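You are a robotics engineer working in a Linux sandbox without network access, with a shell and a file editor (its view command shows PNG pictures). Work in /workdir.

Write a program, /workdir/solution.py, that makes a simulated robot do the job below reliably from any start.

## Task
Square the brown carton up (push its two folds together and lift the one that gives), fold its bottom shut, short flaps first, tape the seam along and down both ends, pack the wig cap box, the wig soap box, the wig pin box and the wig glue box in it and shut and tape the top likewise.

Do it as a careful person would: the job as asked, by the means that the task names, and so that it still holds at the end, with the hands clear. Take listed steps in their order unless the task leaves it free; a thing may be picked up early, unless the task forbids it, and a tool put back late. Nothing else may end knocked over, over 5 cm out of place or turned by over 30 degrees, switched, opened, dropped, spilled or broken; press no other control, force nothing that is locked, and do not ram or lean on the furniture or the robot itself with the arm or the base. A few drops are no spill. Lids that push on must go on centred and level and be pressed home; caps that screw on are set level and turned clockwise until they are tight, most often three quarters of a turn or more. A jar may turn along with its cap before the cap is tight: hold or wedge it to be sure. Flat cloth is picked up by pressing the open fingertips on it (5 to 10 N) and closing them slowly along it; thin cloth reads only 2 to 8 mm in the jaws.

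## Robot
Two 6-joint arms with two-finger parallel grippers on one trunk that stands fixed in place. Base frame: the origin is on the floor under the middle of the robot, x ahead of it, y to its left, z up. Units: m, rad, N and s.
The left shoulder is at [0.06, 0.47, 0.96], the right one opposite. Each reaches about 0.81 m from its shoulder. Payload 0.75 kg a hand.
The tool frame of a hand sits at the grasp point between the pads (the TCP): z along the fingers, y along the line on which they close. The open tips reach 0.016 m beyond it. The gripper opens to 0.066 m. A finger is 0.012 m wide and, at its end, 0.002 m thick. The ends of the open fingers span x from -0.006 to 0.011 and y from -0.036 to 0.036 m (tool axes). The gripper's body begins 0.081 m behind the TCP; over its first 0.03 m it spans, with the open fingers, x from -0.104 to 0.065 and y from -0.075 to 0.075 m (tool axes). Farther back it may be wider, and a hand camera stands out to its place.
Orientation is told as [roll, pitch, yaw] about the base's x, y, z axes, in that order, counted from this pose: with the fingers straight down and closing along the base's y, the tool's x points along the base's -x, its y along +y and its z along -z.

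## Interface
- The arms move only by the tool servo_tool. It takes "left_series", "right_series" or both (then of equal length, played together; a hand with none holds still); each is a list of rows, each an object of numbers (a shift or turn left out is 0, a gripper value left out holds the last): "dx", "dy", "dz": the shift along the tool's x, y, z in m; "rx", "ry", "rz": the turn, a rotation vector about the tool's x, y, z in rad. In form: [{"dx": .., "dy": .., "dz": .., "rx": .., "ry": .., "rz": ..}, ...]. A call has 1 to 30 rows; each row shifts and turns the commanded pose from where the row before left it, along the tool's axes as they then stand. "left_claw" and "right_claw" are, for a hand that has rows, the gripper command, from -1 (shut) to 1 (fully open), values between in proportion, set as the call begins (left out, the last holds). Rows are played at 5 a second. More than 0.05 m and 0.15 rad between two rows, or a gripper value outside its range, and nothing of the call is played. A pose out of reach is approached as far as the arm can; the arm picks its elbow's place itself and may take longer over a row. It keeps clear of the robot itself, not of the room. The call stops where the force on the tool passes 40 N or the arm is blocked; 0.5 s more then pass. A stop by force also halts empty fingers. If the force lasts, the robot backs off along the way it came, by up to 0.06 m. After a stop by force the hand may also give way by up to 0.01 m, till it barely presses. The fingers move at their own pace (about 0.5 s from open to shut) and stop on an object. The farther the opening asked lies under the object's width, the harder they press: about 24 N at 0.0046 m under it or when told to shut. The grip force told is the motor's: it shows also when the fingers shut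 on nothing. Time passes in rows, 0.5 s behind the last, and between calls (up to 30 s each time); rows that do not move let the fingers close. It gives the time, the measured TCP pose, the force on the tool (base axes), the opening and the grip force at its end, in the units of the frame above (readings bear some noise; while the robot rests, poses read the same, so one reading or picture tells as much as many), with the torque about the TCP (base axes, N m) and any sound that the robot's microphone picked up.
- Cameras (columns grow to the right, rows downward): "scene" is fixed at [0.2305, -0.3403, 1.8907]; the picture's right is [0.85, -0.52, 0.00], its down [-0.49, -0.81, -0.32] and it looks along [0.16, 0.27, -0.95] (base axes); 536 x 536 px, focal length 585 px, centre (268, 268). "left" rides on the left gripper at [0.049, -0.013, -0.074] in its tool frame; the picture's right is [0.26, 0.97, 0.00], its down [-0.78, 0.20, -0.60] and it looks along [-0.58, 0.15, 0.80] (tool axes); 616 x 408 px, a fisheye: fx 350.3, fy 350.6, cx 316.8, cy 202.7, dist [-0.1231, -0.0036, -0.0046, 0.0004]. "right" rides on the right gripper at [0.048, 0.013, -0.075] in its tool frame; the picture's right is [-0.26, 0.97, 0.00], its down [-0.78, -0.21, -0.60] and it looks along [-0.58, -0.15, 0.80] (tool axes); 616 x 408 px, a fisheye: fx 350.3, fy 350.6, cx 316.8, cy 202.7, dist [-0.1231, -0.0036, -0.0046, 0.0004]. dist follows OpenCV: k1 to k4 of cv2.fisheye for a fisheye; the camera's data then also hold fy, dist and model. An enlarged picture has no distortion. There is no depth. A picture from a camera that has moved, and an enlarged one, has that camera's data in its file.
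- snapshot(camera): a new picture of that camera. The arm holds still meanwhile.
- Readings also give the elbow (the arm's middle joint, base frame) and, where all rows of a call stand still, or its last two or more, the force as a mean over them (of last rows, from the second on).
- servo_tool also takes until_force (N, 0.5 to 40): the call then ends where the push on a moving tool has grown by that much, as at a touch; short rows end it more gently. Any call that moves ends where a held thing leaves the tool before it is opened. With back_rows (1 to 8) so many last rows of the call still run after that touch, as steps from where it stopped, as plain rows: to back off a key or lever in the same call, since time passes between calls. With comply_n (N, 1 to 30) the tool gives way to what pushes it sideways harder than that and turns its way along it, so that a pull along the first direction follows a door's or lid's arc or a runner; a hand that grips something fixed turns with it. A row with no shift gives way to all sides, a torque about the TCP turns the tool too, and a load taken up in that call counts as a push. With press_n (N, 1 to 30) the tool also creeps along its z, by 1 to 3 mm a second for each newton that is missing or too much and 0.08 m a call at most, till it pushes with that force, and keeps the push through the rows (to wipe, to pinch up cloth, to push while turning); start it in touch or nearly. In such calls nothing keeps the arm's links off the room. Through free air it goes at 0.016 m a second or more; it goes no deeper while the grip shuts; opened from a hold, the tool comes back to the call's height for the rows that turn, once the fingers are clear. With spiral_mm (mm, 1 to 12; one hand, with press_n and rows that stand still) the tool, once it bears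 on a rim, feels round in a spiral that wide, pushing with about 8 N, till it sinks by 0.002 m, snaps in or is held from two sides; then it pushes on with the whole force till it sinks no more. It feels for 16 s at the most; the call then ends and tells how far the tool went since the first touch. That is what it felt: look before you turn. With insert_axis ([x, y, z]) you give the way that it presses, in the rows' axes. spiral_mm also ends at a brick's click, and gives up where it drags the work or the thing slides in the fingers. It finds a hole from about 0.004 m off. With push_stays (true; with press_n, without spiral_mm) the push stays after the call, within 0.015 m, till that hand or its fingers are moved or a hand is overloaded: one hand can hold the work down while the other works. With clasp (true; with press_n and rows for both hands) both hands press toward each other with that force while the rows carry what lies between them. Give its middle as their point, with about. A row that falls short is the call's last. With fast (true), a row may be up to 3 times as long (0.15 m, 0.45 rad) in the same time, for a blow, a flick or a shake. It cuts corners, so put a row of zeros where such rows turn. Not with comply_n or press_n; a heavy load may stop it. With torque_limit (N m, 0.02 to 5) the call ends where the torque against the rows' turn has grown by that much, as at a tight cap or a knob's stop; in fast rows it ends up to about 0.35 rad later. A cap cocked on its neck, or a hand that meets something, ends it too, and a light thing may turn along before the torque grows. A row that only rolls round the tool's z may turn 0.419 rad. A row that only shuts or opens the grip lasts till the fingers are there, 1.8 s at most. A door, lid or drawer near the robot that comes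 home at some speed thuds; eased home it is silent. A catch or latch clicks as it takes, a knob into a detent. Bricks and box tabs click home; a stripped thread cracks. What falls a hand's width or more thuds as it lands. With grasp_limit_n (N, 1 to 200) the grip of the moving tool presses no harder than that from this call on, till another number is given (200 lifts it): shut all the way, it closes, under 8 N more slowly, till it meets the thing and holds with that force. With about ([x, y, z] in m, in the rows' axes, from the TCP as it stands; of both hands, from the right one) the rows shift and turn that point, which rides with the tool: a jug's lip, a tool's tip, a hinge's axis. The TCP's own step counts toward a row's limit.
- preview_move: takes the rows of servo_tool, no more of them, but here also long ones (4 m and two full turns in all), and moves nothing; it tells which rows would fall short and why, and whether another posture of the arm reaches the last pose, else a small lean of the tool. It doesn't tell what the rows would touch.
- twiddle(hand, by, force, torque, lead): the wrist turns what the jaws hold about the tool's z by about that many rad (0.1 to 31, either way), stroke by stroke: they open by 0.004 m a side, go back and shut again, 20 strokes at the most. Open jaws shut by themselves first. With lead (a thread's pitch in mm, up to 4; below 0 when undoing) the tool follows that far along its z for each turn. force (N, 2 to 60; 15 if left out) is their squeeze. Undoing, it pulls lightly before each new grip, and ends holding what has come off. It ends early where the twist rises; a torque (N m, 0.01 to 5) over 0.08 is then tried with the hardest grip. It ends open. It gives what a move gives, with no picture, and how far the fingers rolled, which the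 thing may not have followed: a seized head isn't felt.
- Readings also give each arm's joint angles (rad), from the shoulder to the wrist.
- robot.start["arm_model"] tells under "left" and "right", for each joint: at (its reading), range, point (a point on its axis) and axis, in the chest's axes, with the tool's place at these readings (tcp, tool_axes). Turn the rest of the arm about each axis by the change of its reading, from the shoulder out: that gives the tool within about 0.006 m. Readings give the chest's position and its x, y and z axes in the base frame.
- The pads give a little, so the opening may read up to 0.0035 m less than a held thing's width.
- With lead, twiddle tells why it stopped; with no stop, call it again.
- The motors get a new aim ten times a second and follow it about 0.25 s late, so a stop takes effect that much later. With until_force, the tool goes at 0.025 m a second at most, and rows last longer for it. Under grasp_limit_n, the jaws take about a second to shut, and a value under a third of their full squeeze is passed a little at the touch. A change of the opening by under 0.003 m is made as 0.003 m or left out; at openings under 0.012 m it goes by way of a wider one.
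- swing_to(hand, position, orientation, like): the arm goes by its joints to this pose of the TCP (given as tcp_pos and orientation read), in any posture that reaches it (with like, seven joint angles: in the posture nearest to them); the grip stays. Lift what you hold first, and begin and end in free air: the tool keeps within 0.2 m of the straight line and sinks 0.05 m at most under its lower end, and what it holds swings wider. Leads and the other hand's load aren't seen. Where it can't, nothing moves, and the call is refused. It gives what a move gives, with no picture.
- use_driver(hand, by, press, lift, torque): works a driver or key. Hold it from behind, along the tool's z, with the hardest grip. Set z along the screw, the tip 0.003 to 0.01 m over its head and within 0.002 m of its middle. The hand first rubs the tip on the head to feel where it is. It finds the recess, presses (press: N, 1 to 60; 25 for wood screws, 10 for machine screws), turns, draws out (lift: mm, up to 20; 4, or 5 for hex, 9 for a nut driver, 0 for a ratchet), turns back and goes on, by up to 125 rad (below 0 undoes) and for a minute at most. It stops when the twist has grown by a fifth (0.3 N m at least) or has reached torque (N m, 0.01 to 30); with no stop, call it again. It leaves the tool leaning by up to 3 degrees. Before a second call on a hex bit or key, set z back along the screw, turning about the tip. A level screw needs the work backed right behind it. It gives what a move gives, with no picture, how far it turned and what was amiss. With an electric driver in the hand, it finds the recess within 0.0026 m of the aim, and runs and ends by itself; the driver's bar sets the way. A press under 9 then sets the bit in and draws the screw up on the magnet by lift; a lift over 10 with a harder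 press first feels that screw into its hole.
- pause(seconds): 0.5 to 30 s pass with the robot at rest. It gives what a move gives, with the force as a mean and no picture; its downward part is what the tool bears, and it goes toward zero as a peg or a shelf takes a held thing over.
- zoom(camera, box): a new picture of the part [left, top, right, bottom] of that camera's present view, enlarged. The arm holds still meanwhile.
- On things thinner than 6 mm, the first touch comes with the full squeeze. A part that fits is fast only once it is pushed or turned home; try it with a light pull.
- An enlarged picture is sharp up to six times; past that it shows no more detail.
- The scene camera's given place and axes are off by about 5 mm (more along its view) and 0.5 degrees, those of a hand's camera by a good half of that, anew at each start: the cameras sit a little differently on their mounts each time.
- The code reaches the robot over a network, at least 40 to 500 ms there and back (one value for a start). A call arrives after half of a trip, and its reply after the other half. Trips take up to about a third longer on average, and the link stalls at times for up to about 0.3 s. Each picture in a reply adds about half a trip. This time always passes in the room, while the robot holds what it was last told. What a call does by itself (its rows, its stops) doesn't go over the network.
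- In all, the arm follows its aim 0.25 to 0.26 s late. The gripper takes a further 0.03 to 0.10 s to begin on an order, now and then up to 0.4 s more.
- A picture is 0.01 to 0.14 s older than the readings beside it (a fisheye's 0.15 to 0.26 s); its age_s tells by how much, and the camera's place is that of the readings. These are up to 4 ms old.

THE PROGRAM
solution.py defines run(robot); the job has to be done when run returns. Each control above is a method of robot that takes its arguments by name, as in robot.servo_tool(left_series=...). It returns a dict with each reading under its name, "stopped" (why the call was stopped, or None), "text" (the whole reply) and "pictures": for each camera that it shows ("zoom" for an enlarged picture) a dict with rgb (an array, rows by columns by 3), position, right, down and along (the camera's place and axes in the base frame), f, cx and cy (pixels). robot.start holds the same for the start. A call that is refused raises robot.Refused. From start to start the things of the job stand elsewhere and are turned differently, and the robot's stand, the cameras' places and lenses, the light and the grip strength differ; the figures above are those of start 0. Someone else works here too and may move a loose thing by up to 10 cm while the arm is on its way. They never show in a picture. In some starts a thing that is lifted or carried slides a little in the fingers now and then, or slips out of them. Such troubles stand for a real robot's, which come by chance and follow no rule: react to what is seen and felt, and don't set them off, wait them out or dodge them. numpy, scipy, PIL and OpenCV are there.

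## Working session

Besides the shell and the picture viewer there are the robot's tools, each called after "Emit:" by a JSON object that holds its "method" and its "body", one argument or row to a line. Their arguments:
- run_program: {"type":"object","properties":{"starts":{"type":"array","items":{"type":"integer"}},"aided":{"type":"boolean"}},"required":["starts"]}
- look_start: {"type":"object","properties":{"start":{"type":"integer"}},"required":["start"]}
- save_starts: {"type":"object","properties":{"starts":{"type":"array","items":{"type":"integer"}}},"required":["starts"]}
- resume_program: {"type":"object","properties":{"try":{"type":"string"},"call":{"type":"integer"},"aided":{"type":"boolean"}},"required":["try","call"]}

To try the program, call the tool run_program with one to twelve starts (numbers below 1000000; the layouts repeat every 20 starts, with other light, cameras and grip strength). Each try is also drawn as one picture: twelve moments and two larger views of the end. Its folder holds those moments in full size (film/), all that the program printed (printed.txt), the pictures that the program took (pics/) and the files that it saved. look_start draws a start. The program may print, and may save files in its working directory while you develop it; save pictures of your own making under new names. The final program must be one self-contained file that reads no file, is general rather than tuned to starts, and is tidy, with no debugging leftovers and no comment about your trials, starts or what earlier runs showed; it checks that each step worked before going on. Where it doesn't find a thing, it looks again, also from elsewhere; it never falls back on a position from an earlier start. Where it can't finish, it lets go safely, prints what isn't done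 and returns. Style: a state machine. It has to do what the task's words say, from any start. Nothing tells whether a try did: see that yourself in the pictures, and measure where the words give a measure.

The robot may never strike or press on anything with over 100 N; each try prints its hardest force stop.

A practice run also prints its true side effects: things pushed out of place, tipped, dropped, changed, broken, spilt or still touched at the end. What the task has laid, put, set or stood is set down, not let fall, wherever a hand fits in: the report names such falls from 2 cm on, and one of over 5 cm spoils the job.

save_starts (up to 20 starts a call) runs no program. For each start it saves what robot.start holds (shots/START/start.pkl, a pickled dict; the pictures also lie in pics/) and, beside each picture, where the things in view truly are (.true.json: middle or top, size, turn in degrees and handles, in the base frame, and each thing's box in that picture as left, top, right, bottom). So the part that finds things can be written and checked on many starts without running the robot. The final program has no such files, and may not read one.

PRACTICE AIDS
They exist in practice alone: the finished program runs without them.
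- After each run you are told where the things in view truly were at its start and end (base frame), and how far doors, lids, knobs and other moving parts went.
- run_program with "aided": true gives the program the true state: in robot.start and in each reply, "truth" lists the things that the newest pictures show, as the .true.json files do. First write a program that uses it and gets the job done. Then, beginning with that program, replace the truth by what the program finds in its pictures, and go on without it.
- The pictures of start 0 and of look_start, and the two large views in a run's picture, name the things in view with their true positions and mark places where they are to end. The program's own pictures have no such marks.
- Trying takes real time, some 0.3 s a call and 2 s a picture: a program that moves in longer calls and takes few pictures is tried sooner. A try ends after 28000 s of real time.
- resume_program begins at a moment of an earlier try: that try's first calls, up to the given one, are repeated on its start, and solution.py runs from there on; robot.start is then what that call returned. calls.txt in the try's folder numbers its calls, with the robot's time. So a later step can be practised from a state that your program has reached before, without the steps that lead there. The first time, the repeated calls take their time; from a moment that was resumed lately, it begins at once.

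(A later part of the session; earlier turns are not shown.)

View /tmp/m.png

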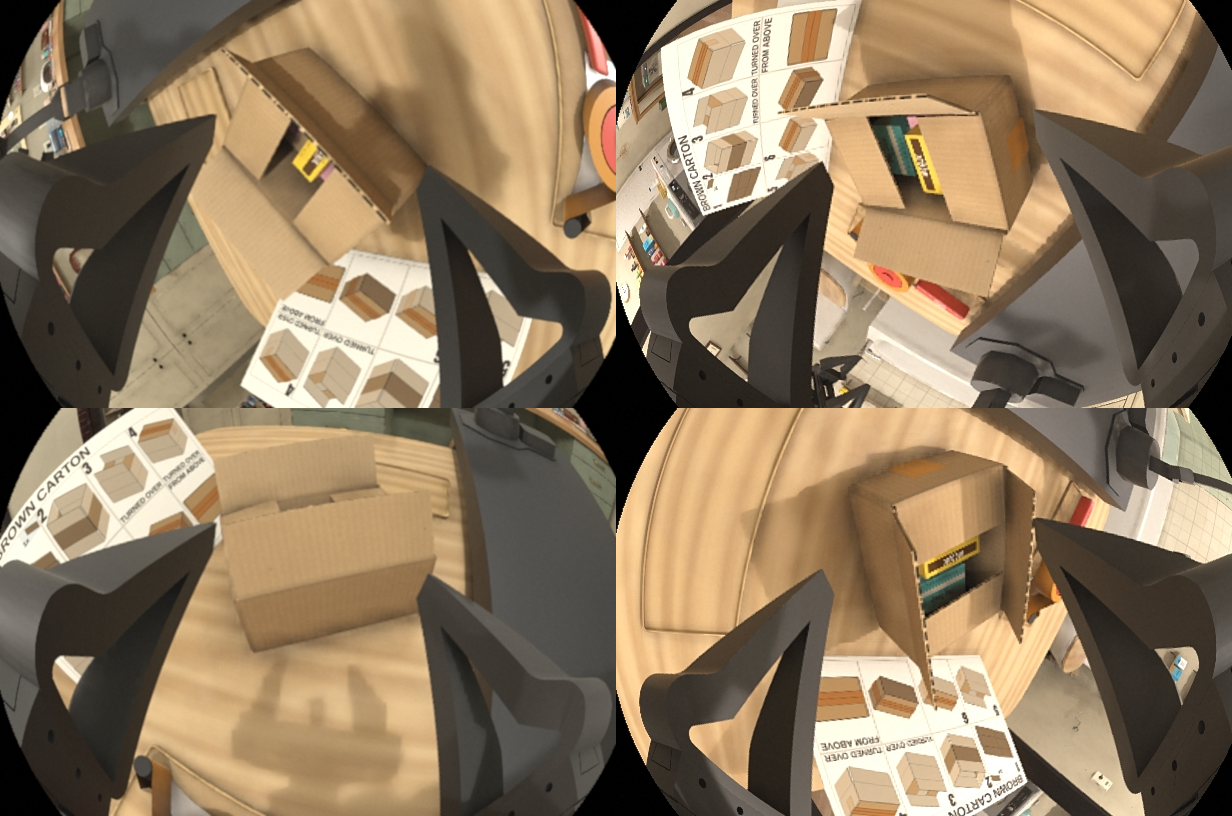

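```bash
cd /workdir; ls; wc -l src/*.py
```

```text
exp
final.py
keep
pics
runs
shots
solution.py
src
start0
tools
   140 src/a_base.py
   210 src/b_arms.py
    88 src/c_carton.py
   179 src/d_plan.py
   147 src/e_eyes.py
   141 src/f_edges.py
   116 src/g_colours.py
   103 src/m_hands.py
   154 src/m_survey.py
   159 src/n_square.py
   149 src/p_flaps.py
   275 src/q_tape.py
   209 src/r_pack.py
   188 src/s_job.py
  2258 total
```

```bash
cd /workdir; cat src/a_base.py src/b_arms.py src/c_carton.py
```

```text
from collections import Counter

import cv2
import numpy as np
from scipy.optimize import least_squares, minimize
from scipy.spatial.transform import Rotation

X, Y, Z = np.eye(3)
HANDS = ("left", "right")
SIDE = {"left": 1.0, "right": -1.0}
DOWN = np.diag([-1.0, 1.0, -1.0])
SIGNS = np.array([(i, j, k) for i in (-1, 1) for j in (-1, 1) for k in (-1, 1)])
rad = np.radians


# ---------------------------------------------------------------- geometry

def unit(v):
    v = np.asarray(v, float)
    return v / (np.linalg.norm(v, axis=-1, keepdims=True) + 1e-12)


def rot(axis, angle=1.0):
    return cv2.Rodrigues(np.asarray(axis, float) * angle)[0]


def rotvec(R):
    return Rotation.from_matrix(R).as_rotvec()


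def pose(p=(0, 0, 0), R=None):
    T = np.eye(4)
    T[:3, 3] = p
    if R is not None:
        T[:3, :3] = R
    return T


def inv(T):
    return pose(-T[:3, :3].T @ T[:3, 3], T[:3, :3].T)


def apply(T, points):
    return np.asarray(points, float) @ T[:3, :3].T + T[:3, 3]


def shifted(T, d):
    return pose(T[:3, 3] + d, T[:3, :3])


def aim(along, closing):
    """Tool axes with the fingers along one direction, closing as nearly as can be along another."""
    z = unit(along)
    y = unit(closing - z * (z @ closing))
    return np.column_stack([np.cross(y, z), y, z])


def blend(A, B, t):
    turn = rotvec(A[:3, :3].T @ B[:3, :3])
    return pose(A[:3, 3] * (1 - t) + B[:3, 3] * t, A[:3, :3] @ rot(turn, t))


def gap(A, B):
    return np.linalg.norm(A[:3, 3] - B[:3, 3]), np.linalg.norm(rotvec(A[:3, :3].T @ B[:3, :3]))


def wrap(a, period=2 * np.pi):
    return (a + period / 2) % period - period / 2


# ---------------------------------------------------------------- arm kinematics

UPPER, ELBOW_SET, FOREARM, HAND = 0.3, 0.06, 0.3, 0.2
Q_LOW = np.array([-3.05, -1.81, 0.04, -3.05, -1.83, -3.05])
Q_HIGH = np.array([3.05, 1.22, 3.10, 3.05, 2.19, 3.05])
STRETCHED = 0.5


def shoulder(hand):
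    return np.array([0.06, 0.47 * SIDE[hand], 0.96])


def forward(hand, q):
    """Tool pose for six joint angles, all counted as on the right arm."""
    base = rot(Z, q[0])
    fore = base @ rot(Y, q[1] + q[2])
    R = fore @ rot(Z, q[3]) @ rot(Y, q[4]) @ rot(Z, q[5])
    elbow = shoulder(hand) + base @ rot(Y, q[1]) @ [ELBOW_SET, 0, UPPER]
    return pose(elbow + FOREARM * fore[:, 2] + HAND * R[:, 2], R)


def inverse(hand, T, near):
    """Joint angles for a tool pose, in the wrist posture nearest to the given angles."""
    w = T[:3, 3] - HAND * T[:3, 2] - shoulder(hand)
    upper, bend = np.hypot(UPPER, ELBOW_SET), np.arctan2(ELBOW_SET, UPPER)
    elbow = np.arccos(np.clip((w @ w - upper ** 2 - FOREARM ** 2) / (2 * upper * FOREARM), -1, 1))
    lean = np.arctan2(np.hypot(w[0], w[1]), w[2])
    lean -= np.arctan2(FOREARM * np.sin(elbow), upper + FOREARM * np.cos(elbow))
    arm = [np.arctan2(w[1], w[0]), lean - bend, elbow + bend]
    M = (rot(Z, arm[0]) @ rot(Y, arm[1] + arm[2])).T @ T[:3, :3]
    options = []
    for s in (1, -1):
        wrist = [np.arctan2(s * M[1, 2], s * M[0, 2]), s * np.arccos(np.clip(M[2, 2], -1, 1)),
                 np.arctan2(s * M[2, 1], -s * M[2, 0])]
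        q = np.array(arm + wrist)
        options.append(near + wrap(q - near))
    return min(options, key=lambda q: np.abs(q - near).sum())


def follow(hand, q, path):
    """The postures that an arm goes through along a path, beginning with the given one."""
    joints = [q]
    for T in path:
        joints.append(inverse(hand, T, joints[-1]))
    return np.array(joints)


def room(q):
    """How far a posture keeps from the ends of the joints and from a stretched elbow."""
    return min((q - Q_LOW).min(), (Q_HIGH - q).min(), q[2] - STRETCHED)


def read_pose(reply, hand):
    R = Rotation.from_euler("xyz", reply[hand + "_orientation"]).as_matrix() @ DOWN
    return pose(reply[hand + "_tcp_pos"], R)


def read_joints(reply, hand):
    s = -SIDE[hand]
    return np.array(reply[hand + "_joint angles"])[[0, 1, 3, 4, 5, 6]] * [s, 1, 1, s, 1, s]


def rows_for(start, path):
    rows = []
    for T in path:
        step = inv(start) @ T
        values = np.r_[step[:3, 3], rotvec(step[:3, :3])]
        rows.append(dict(zip(("dx", "dy", "dz", "rx", "ry", "rz"), map(float, values))))
        start = T
    return rows


# ---------------------------------------------------------------- motion

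STIFFNESS = np.array([140.0, 110.0, 380.0, 60.0, 120.0, 20.0])
JAW = 0.066
TIP = 0.016
TABLE = 0.74


class Trouble(Exception):
    """A step did not work out."""


class Cramped(Trouble):
    """An arm lacks the reach or the room for a step."""


def yielding(hand, q, T):
    """How far each joint sags under the arm's weight, and how far its friction holds it back."""
    base, top = rot(Z, q[0]), shoulder(hand)
    out = base[:, 0]
    elbow = top + base @ rot(Y, q[1]) @ [ELBOW_SET, 0, UPPER]
    wrist, palm = T[:3, 3] - HAND * T[:3, 2], T[:3, 3] - 0.1 * T[:3, 2]
    fore = base @ rot(Y, q[1] + q[2])
    droop = np.cross(T[:3, 2], -Z)
    at_shoulder = ((palm - top) + 0.8 * (wrist - top) + 0.9 * (elbow - top)) @ out
    at_elbow = ((palm - elbow) + 0.6 * (wrist - elbow)) @ out
    sag = [0, 1 + 22.5 * at_shoulder, 14 * at_elbow, 6.5 * droop @ fore[:, 2], 4 * droop @ (fore @ rot(Z, q[3]))[:, 1], 0]
    friction = [3, 6.4 + 14.5 * abs(at_shoulder), 4.6 + 7 * abs(at_elbow), 4.5, 4, 3]
    return np.array(sag) / 1000, np.array(friction) / 1000


def torques(hand, q, T, force):
    """The joint torques with which the tool exerts a force."""
    base, top, tip = rot(Z, q[0]), shoulder(hand), T[:3, 3]
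    elbow = top + base @ rot(Y, q[1]) @ [ELBOW_SET, 0, UPPER]
    wrist, fore = tip - HAND * T[:3, 2], base @ rot(Y, q[1] + q[2])
    axes = [Z, base[:, 1], base[:, 1], fore[:, 2], (fore @ rot(Z, q[3]))[:, 1], T[:3, 2]]
    return np.array([a @ np.cross(tip - p, force) for a, p in zip(axes, [top, top, elbow, wrist, wrist, wrist])])


class Arm:
    """What was commanded of one arm and where it is; errors holds its joints' offsets and those of its camera's mount."""

    def __init__(self, hand):
        self.hand = hand
        self.errors = np.zeros(12)
        self.lead = np.zeros(6)
        self.trim = np.zeros(6)
        self.push = np.zeros(3)
        self.sent = self.goal = self.q = None

    def read(self, reply):
        self.motors = inverse(self.hand, read_pose(reply, self.hand), read_joints(reply, self.hand))
        self.joints = self.motors + self.errors[:6]
        self.at = forward(self.hand, self.joints)
        self.width = reply[self.hand + "_grip_width"]
        self.force = np.array(reply[self.hand + "_contact_force"])

    def motors_for(self, q):
        """The angles to ask of the motors so that the joints come to rest at q."""
        return q - self.errors[:6] - yielding(self.hand, q, forward(self.hand, q))[0]

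    def command_for(self, T):
        """The pose to ask for so that the arm, held back by its friction, comes to T."""
        q = inverse(self.hand, T, self.q)
        self.friction = yielding(self.hand, q, T)[1]
        self.lead = np.clip(self.lead + 5.0 * (q - self.q), -self.friction, self.friction)
        self.trim *= np.exp(-np.abs(q - self.q).max() / 0.3)
        self.q, self.goal = q, T
        give = torques(self.hand, q, T, self.push) / STIFFNESS
        return forward(self.hand, self.motors_for(q) + give + self.lead + self.trim)

    def restart(self, sent):
        """Go on from where the arm is, given what it was last commanded."""
        self.sent, self.goal, self.q = sent, self.at, self.joints
        self.lead, self.trim, self.push = np.zeros(6), np.zeros(6), np.zeros(3)

    def yield_to(self, T):
        """Take the pose at which the arm has been stopped for its goal."""
        self.goal, self.q, self.lead = T, inverse(self.hand, T, self.q), np.zeros(6)

    def miss(self):
        return self.at[:3, 3] - self.goal[:3, 3]


class Body:
    """Both arms, moved along paths that are given in the base frame."""

    def __init__(self, robot):
        self.robot = robot
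        self.arms = {hand: Arm(hand) for hand in HANDS}
        self.take(robot.start)

    def __getitem__(self, hand):
        return self.arms[hand]

    def take(self, reply):
        self.reply = reply
        for arm in self.arms.values():
            arm.read(reply)
        return reply

    def correct(self, errors):
        """Reckon with these errors of the arms from now on."""
        for hand, arm in self.arms.items():
            arm.errors = errors[hand]
            arm.read(self.reply)
            arm.restart(arm.sent)

    def swing(self, hand, T, like=None):
        """Go by the joints to a pose; afterwards the commanded pose is known exactly."""
        arm = self[hand]
        q = arm.motors_for(inverse(hand, T, arm.joints if like is None else like))
        sent = forward(hand, q)
        s = -SIDE[hand]
        angles = Rotation.from_matrix(sent[:3, :3] @ DOWN).as_euler("xyz")
        self.take(self.robot.swing_to(hand=hand, position=sent[:3, 3].tolist(), orientation=angles.tolist(),
                                      like=np.insert(q * [s, 1, 1, s, 1, s], 2, 0.0).tolist()))
        arm.restart(sent)
        self.halt_if_stopped([hand])

    def halt_if_stopped(self, hands):
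        if self.reply["stopped"]:
            for hand in hands:
                self[hand].restart(forward(hand, self[hand].motors_for(self[hand].joints)))
            raise Trouble("a move was stopped: %s" % self.reply["stopped"])

    def play(self, commands, claws, **options):
        """Send commanded poses as rows, with more rows put in where a step is too long for one."""
        legs = {hand: list(zip([self[hand].sent] + path, path)) for hand, path in commands.items()}
        parts = [int(max(max(d / 0.045, a / 0.14) for d, a in (gap(*leg) for leg in step))) + 1 for step in zip(*legs.values())]
        commands = {hand: [blend(A, B, (k + 1) / n) for (A, B), n in zip(legs[hand], parts) for k in range(n)] for hand in legs}
        count = sum(parts)
        for first in range(0, count, 30):
            call = dict(options)
            for hand, path in commands.items():
                arm, part = self[hand], path[first:first + 30]
                call[hand + "_series"] = rows_for(arm.sent, part)
                arm.sent = part[-1]
                if hand in claws:
                    call[hand + "_claw"] = float(np.clip(2 * claws[hand] / JAW - 1, -1, 1))
            self.take(self.robot.servo_tool(**call))
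            self.halt_if_stopped(commands)

    def move(self, speed=0.12, claws=None, push=None, rows=1, **paths):
        """Run hands through equally many poses, in step with each other.

        push gives the force that a hand is to exert: one for the end of its path, or one for each pose.
        """
        paths = {h: [self[h].goal] + (p if isinstance(p, list) else [p]) for h, p in paths.items()}
        legs = len(next(iter(paths.values()))) - 1
        cost = [max(max(d / (0.2 * speed), a / min(0.1, speed)) for d, a in (gap(p[i], p[i + 1]) for p in paths.values()))
                for i in range(legs)]
        marks = np.r_[0, np.cumsum(np.array(cost) + 1e-6)]
        for slower in (1, 2, 4):
            shares = np.linspace(0, 1, slower * max(int(np.ceil(marks[-1])), rows) + 1)[1:]
            places = np.interp(shares * marks[-1], marks, np.arange(legs + 1))
            steps = np.minimum(places.astype(int), legs - 1)
            tracks = {h: [blend(p[i], p[i + 1], at - i) for i, at in zip(steps, places)] for h, p in paths.items()}
            joints = np.array([follow(hand, self[hand].q, track) for hand, track in tracks.items()])
            jump = np.abs(np.diff(joints, axis=1)).max()
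            if jump < 0.3:
                break
        if jump > 0.45 or min(room(q) for q in joints[:, 1:].reshape(-1, 6)) < 0:
            raise Cramped("an arm can't go through its path")
        commands = {}
        for hand, track in tracks.items():
            arm = self[hand]
            forces = np.vstack([arm.push, (push or {}).get(hand, arm.push)])
            commands[hand] = []
            for at, T in zip(places if len(forces) > 2 else shares, track):
                arm.push = np.array([np.interp(at, np.arange(len(forces)), f) for f in forces.T])
                commands[hand].append(arm.command_for(T))
        self.play(commands, claws or {})

    def settle(self, *hands, within=0.0015, tries=3):
        """Work off what the free hands still lack of their goals."""
        for _ in range(tries):
            commands = {}
            for hand in hands:
                arm = self[hand]
                if np.linalg.norm(arm.miss()) > within:
                    lack = arm.q - arm.joints
                    turned = (lack * arm.lead < 0) & (np.abs(lack) > 0.002)
                    arm.trim += np.clip(lack, -0.03, 0.03) * np.where(turned, 0.5, 1.0)
                    arm.lead = np.where(turned, np.sign(lack) * arm.friction * 0.8, arm.lead)
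                    commands[hand] = [arm.command_for(arm.goal)] * 2
            if not commands:
                return
            self.play(commands, {})

    def land(self, **pushes):
        """Let hands that hover just over something sink onto it under a push alone, and take where they are for their goals."""
        self.move(push=pushes, rows=4, **{hand: self[hand].goal for hand in pushes})
        for hand in pushes:
            arm = self[hand]
            arm.yield_to(shifted(arm.goal, apply(arm.at, TIP * Z) - apply(arm.goal, TIP * Z)))

    def grip(self, rows=4, limit=None, **widths):
        options = {} if limit is None else {"grasp_limit_n": limit}
        self.play({hand: [self[hand].sent] * rows for hand in widths}, widths, **options)

    def ease(self, *hands):
        """Stop pushing, and take the hands' present poses for their goals."""
        for hand in hands:
            self[hand].yield_to(self[hand].at)
            self[hand].push = max(self[hand].push[2], 0) * Z
        self.play({hand: [self[hand].command_for(self[hand].goal)] * 2 for hand in hands}, {})
# ---------------------------------------------------------------- the carton

LENGTH, WIDTH, HEIGHT, FLAP, CARD = 0.22, 0.15, 0.101, 0.076, 0.0035
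WALLS = ("front", "left", "back", "right")
ENDS = {"lower": -1.0, "upper": 1.0}
FLAPS = [(wall, end) for end in ENDS for wall in WALLS]


class Carton:
    """Pose and shape. Its x runs along the seams to the left, its y from front to back wall, its z along the tube."""

    def __init__(self, T, corner=np.pi / 2, flaps=(0,) * 8):
        self.T, self.corner, self.flaps = T, corner, np.array(flaps, float)

    def at(self, T):
        return Carton(T, self.corner, self.flaps)

    def heading(self):
        return np.arctan2(self.T[1, 0], self.T[0, 0])

    def stands(self):
        return self.T[2, 2] > 0.9

    def shut(self):
        """Whether the long flaps at the upper end lie flat."""
        return self.flaps[[4, 6]].min() > rad(84)

    def floored(self):
        """Whether the lower end is the closed one."""
        return self.flaps[0] > 1

    def folded(self, walls, angle):
        """The same carton with the upper flaps of some walls at another angle."""
        flaps = self.flaps.copy()
        flaps[[FLAPS.index((wall, "upper")) for wall in walls]] = angle
        return Carton(self.T, self.corner, flaps)

    def flipped(self):
        """The same carton, told with its two ends swapped."""
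        return Carton(self.T @ np.diag([1.0, -1, -1, 1]), np.pi - self.corner, self.flaps[[6, 5, 4, 7, 2, 1, 0, 3]])

    def facing(self, heading):
        """The same carton, told with its x within a quarter turn of a heading."""
        if self.T[:3, 0] @ rot(Z, heading)[:, 0] > 0:
            return self
        return Carton(self.T @ np.diag([-1.0, -1, 1, 1]), self.corner, self.flaps[[2, 3, 0, 1, 6, 7, 4, 5]])

    def panels(self):
        """By name: a frame at the middle (x along the hinge, z out of the carton) and the half sizes."""
        slant = np.array([-np.cos(self.corner), np.sin(self.corner), 0])
        found = {}
        for wall, along, middle, size, half in (("front", X, -slant * WIDTH / 2, LENGTH, HEIGHT / 2),
                                                ("left", slant, X * LENGTH / 2, WIDTH, HEIGHT / 2 - CARD),
                                                ("back", -X, slant * WIDTH / 2, LENGTH, HEIGHT / 2),
                                                ("right", -slant, -X * LENGTH / 2, WIDTH, HEIGHT / 2 - CARD)):
            out = np.array([along[1], -along[0], 0])
            middle = middle + out * CARD / 2
            found[wall] = self.T @ pose(middle, np.array([along, Z, out]).T), np.array([size / 2, half, CARD / 2])
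            for end, s in ENDS.items():
                angle = self.flaps[FLAPS.index((wall, end))]
                reach = s * Z * np.cos(angle) - out * np.sin(angle)
                axes = np.array([s * along, reach, out * np.cos(angle) + s * Z * np.sin(angle)]).T
                found[wall, end] = (self.T @ pose(middle + s * half * Z + reach * FLAP / 2, axes),
                                    np.array([size / 2 - 0.001, FLAP / 2, CARD / 2]))
        return found

    def blocks(self, but=()):
        return [panel for name, panel in self.panels().items() if name not in but]

    def faces(self):
        """The blocks whose edges can be seen; an end that is shut shows as one lid."""
        ends = [end for end, closed in (("lower", self.floored()), ("upper", self.shut())) if closed]
        lids = [(self.T @ pose(ENDS[end] * HEIGHT / 2 * Z), np.array([LENGTH, WIDTH + CARD, CARD]) / 2) for end in ends]
        return self.blocks(but=[(wall, end) for wall in WALLS for end in ends]) + lids

    def corners(self):
        return np.concatenate([apply(T, SIGNS * half) for T, half in self.blocks()])

    def on_table(self, R, place, lift=0.0):
        """The same carton turned to these axes, its middle over a place and its lowest edge on the table."""
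        low = self.at(pose(R=R)).corners()[:, 2].min()
        return self.at(pose([place[0], place[1], TABLE + lift - low], R))

    def on_flap(self, wall, r, off=0.0):
        """A point on the outside of an upper flap, this far from the middle of its hinge."""
        return apply(self.panels()[wall, "upper"][0], [0, r - FLAP / 2, CARD / 2 + off])
```

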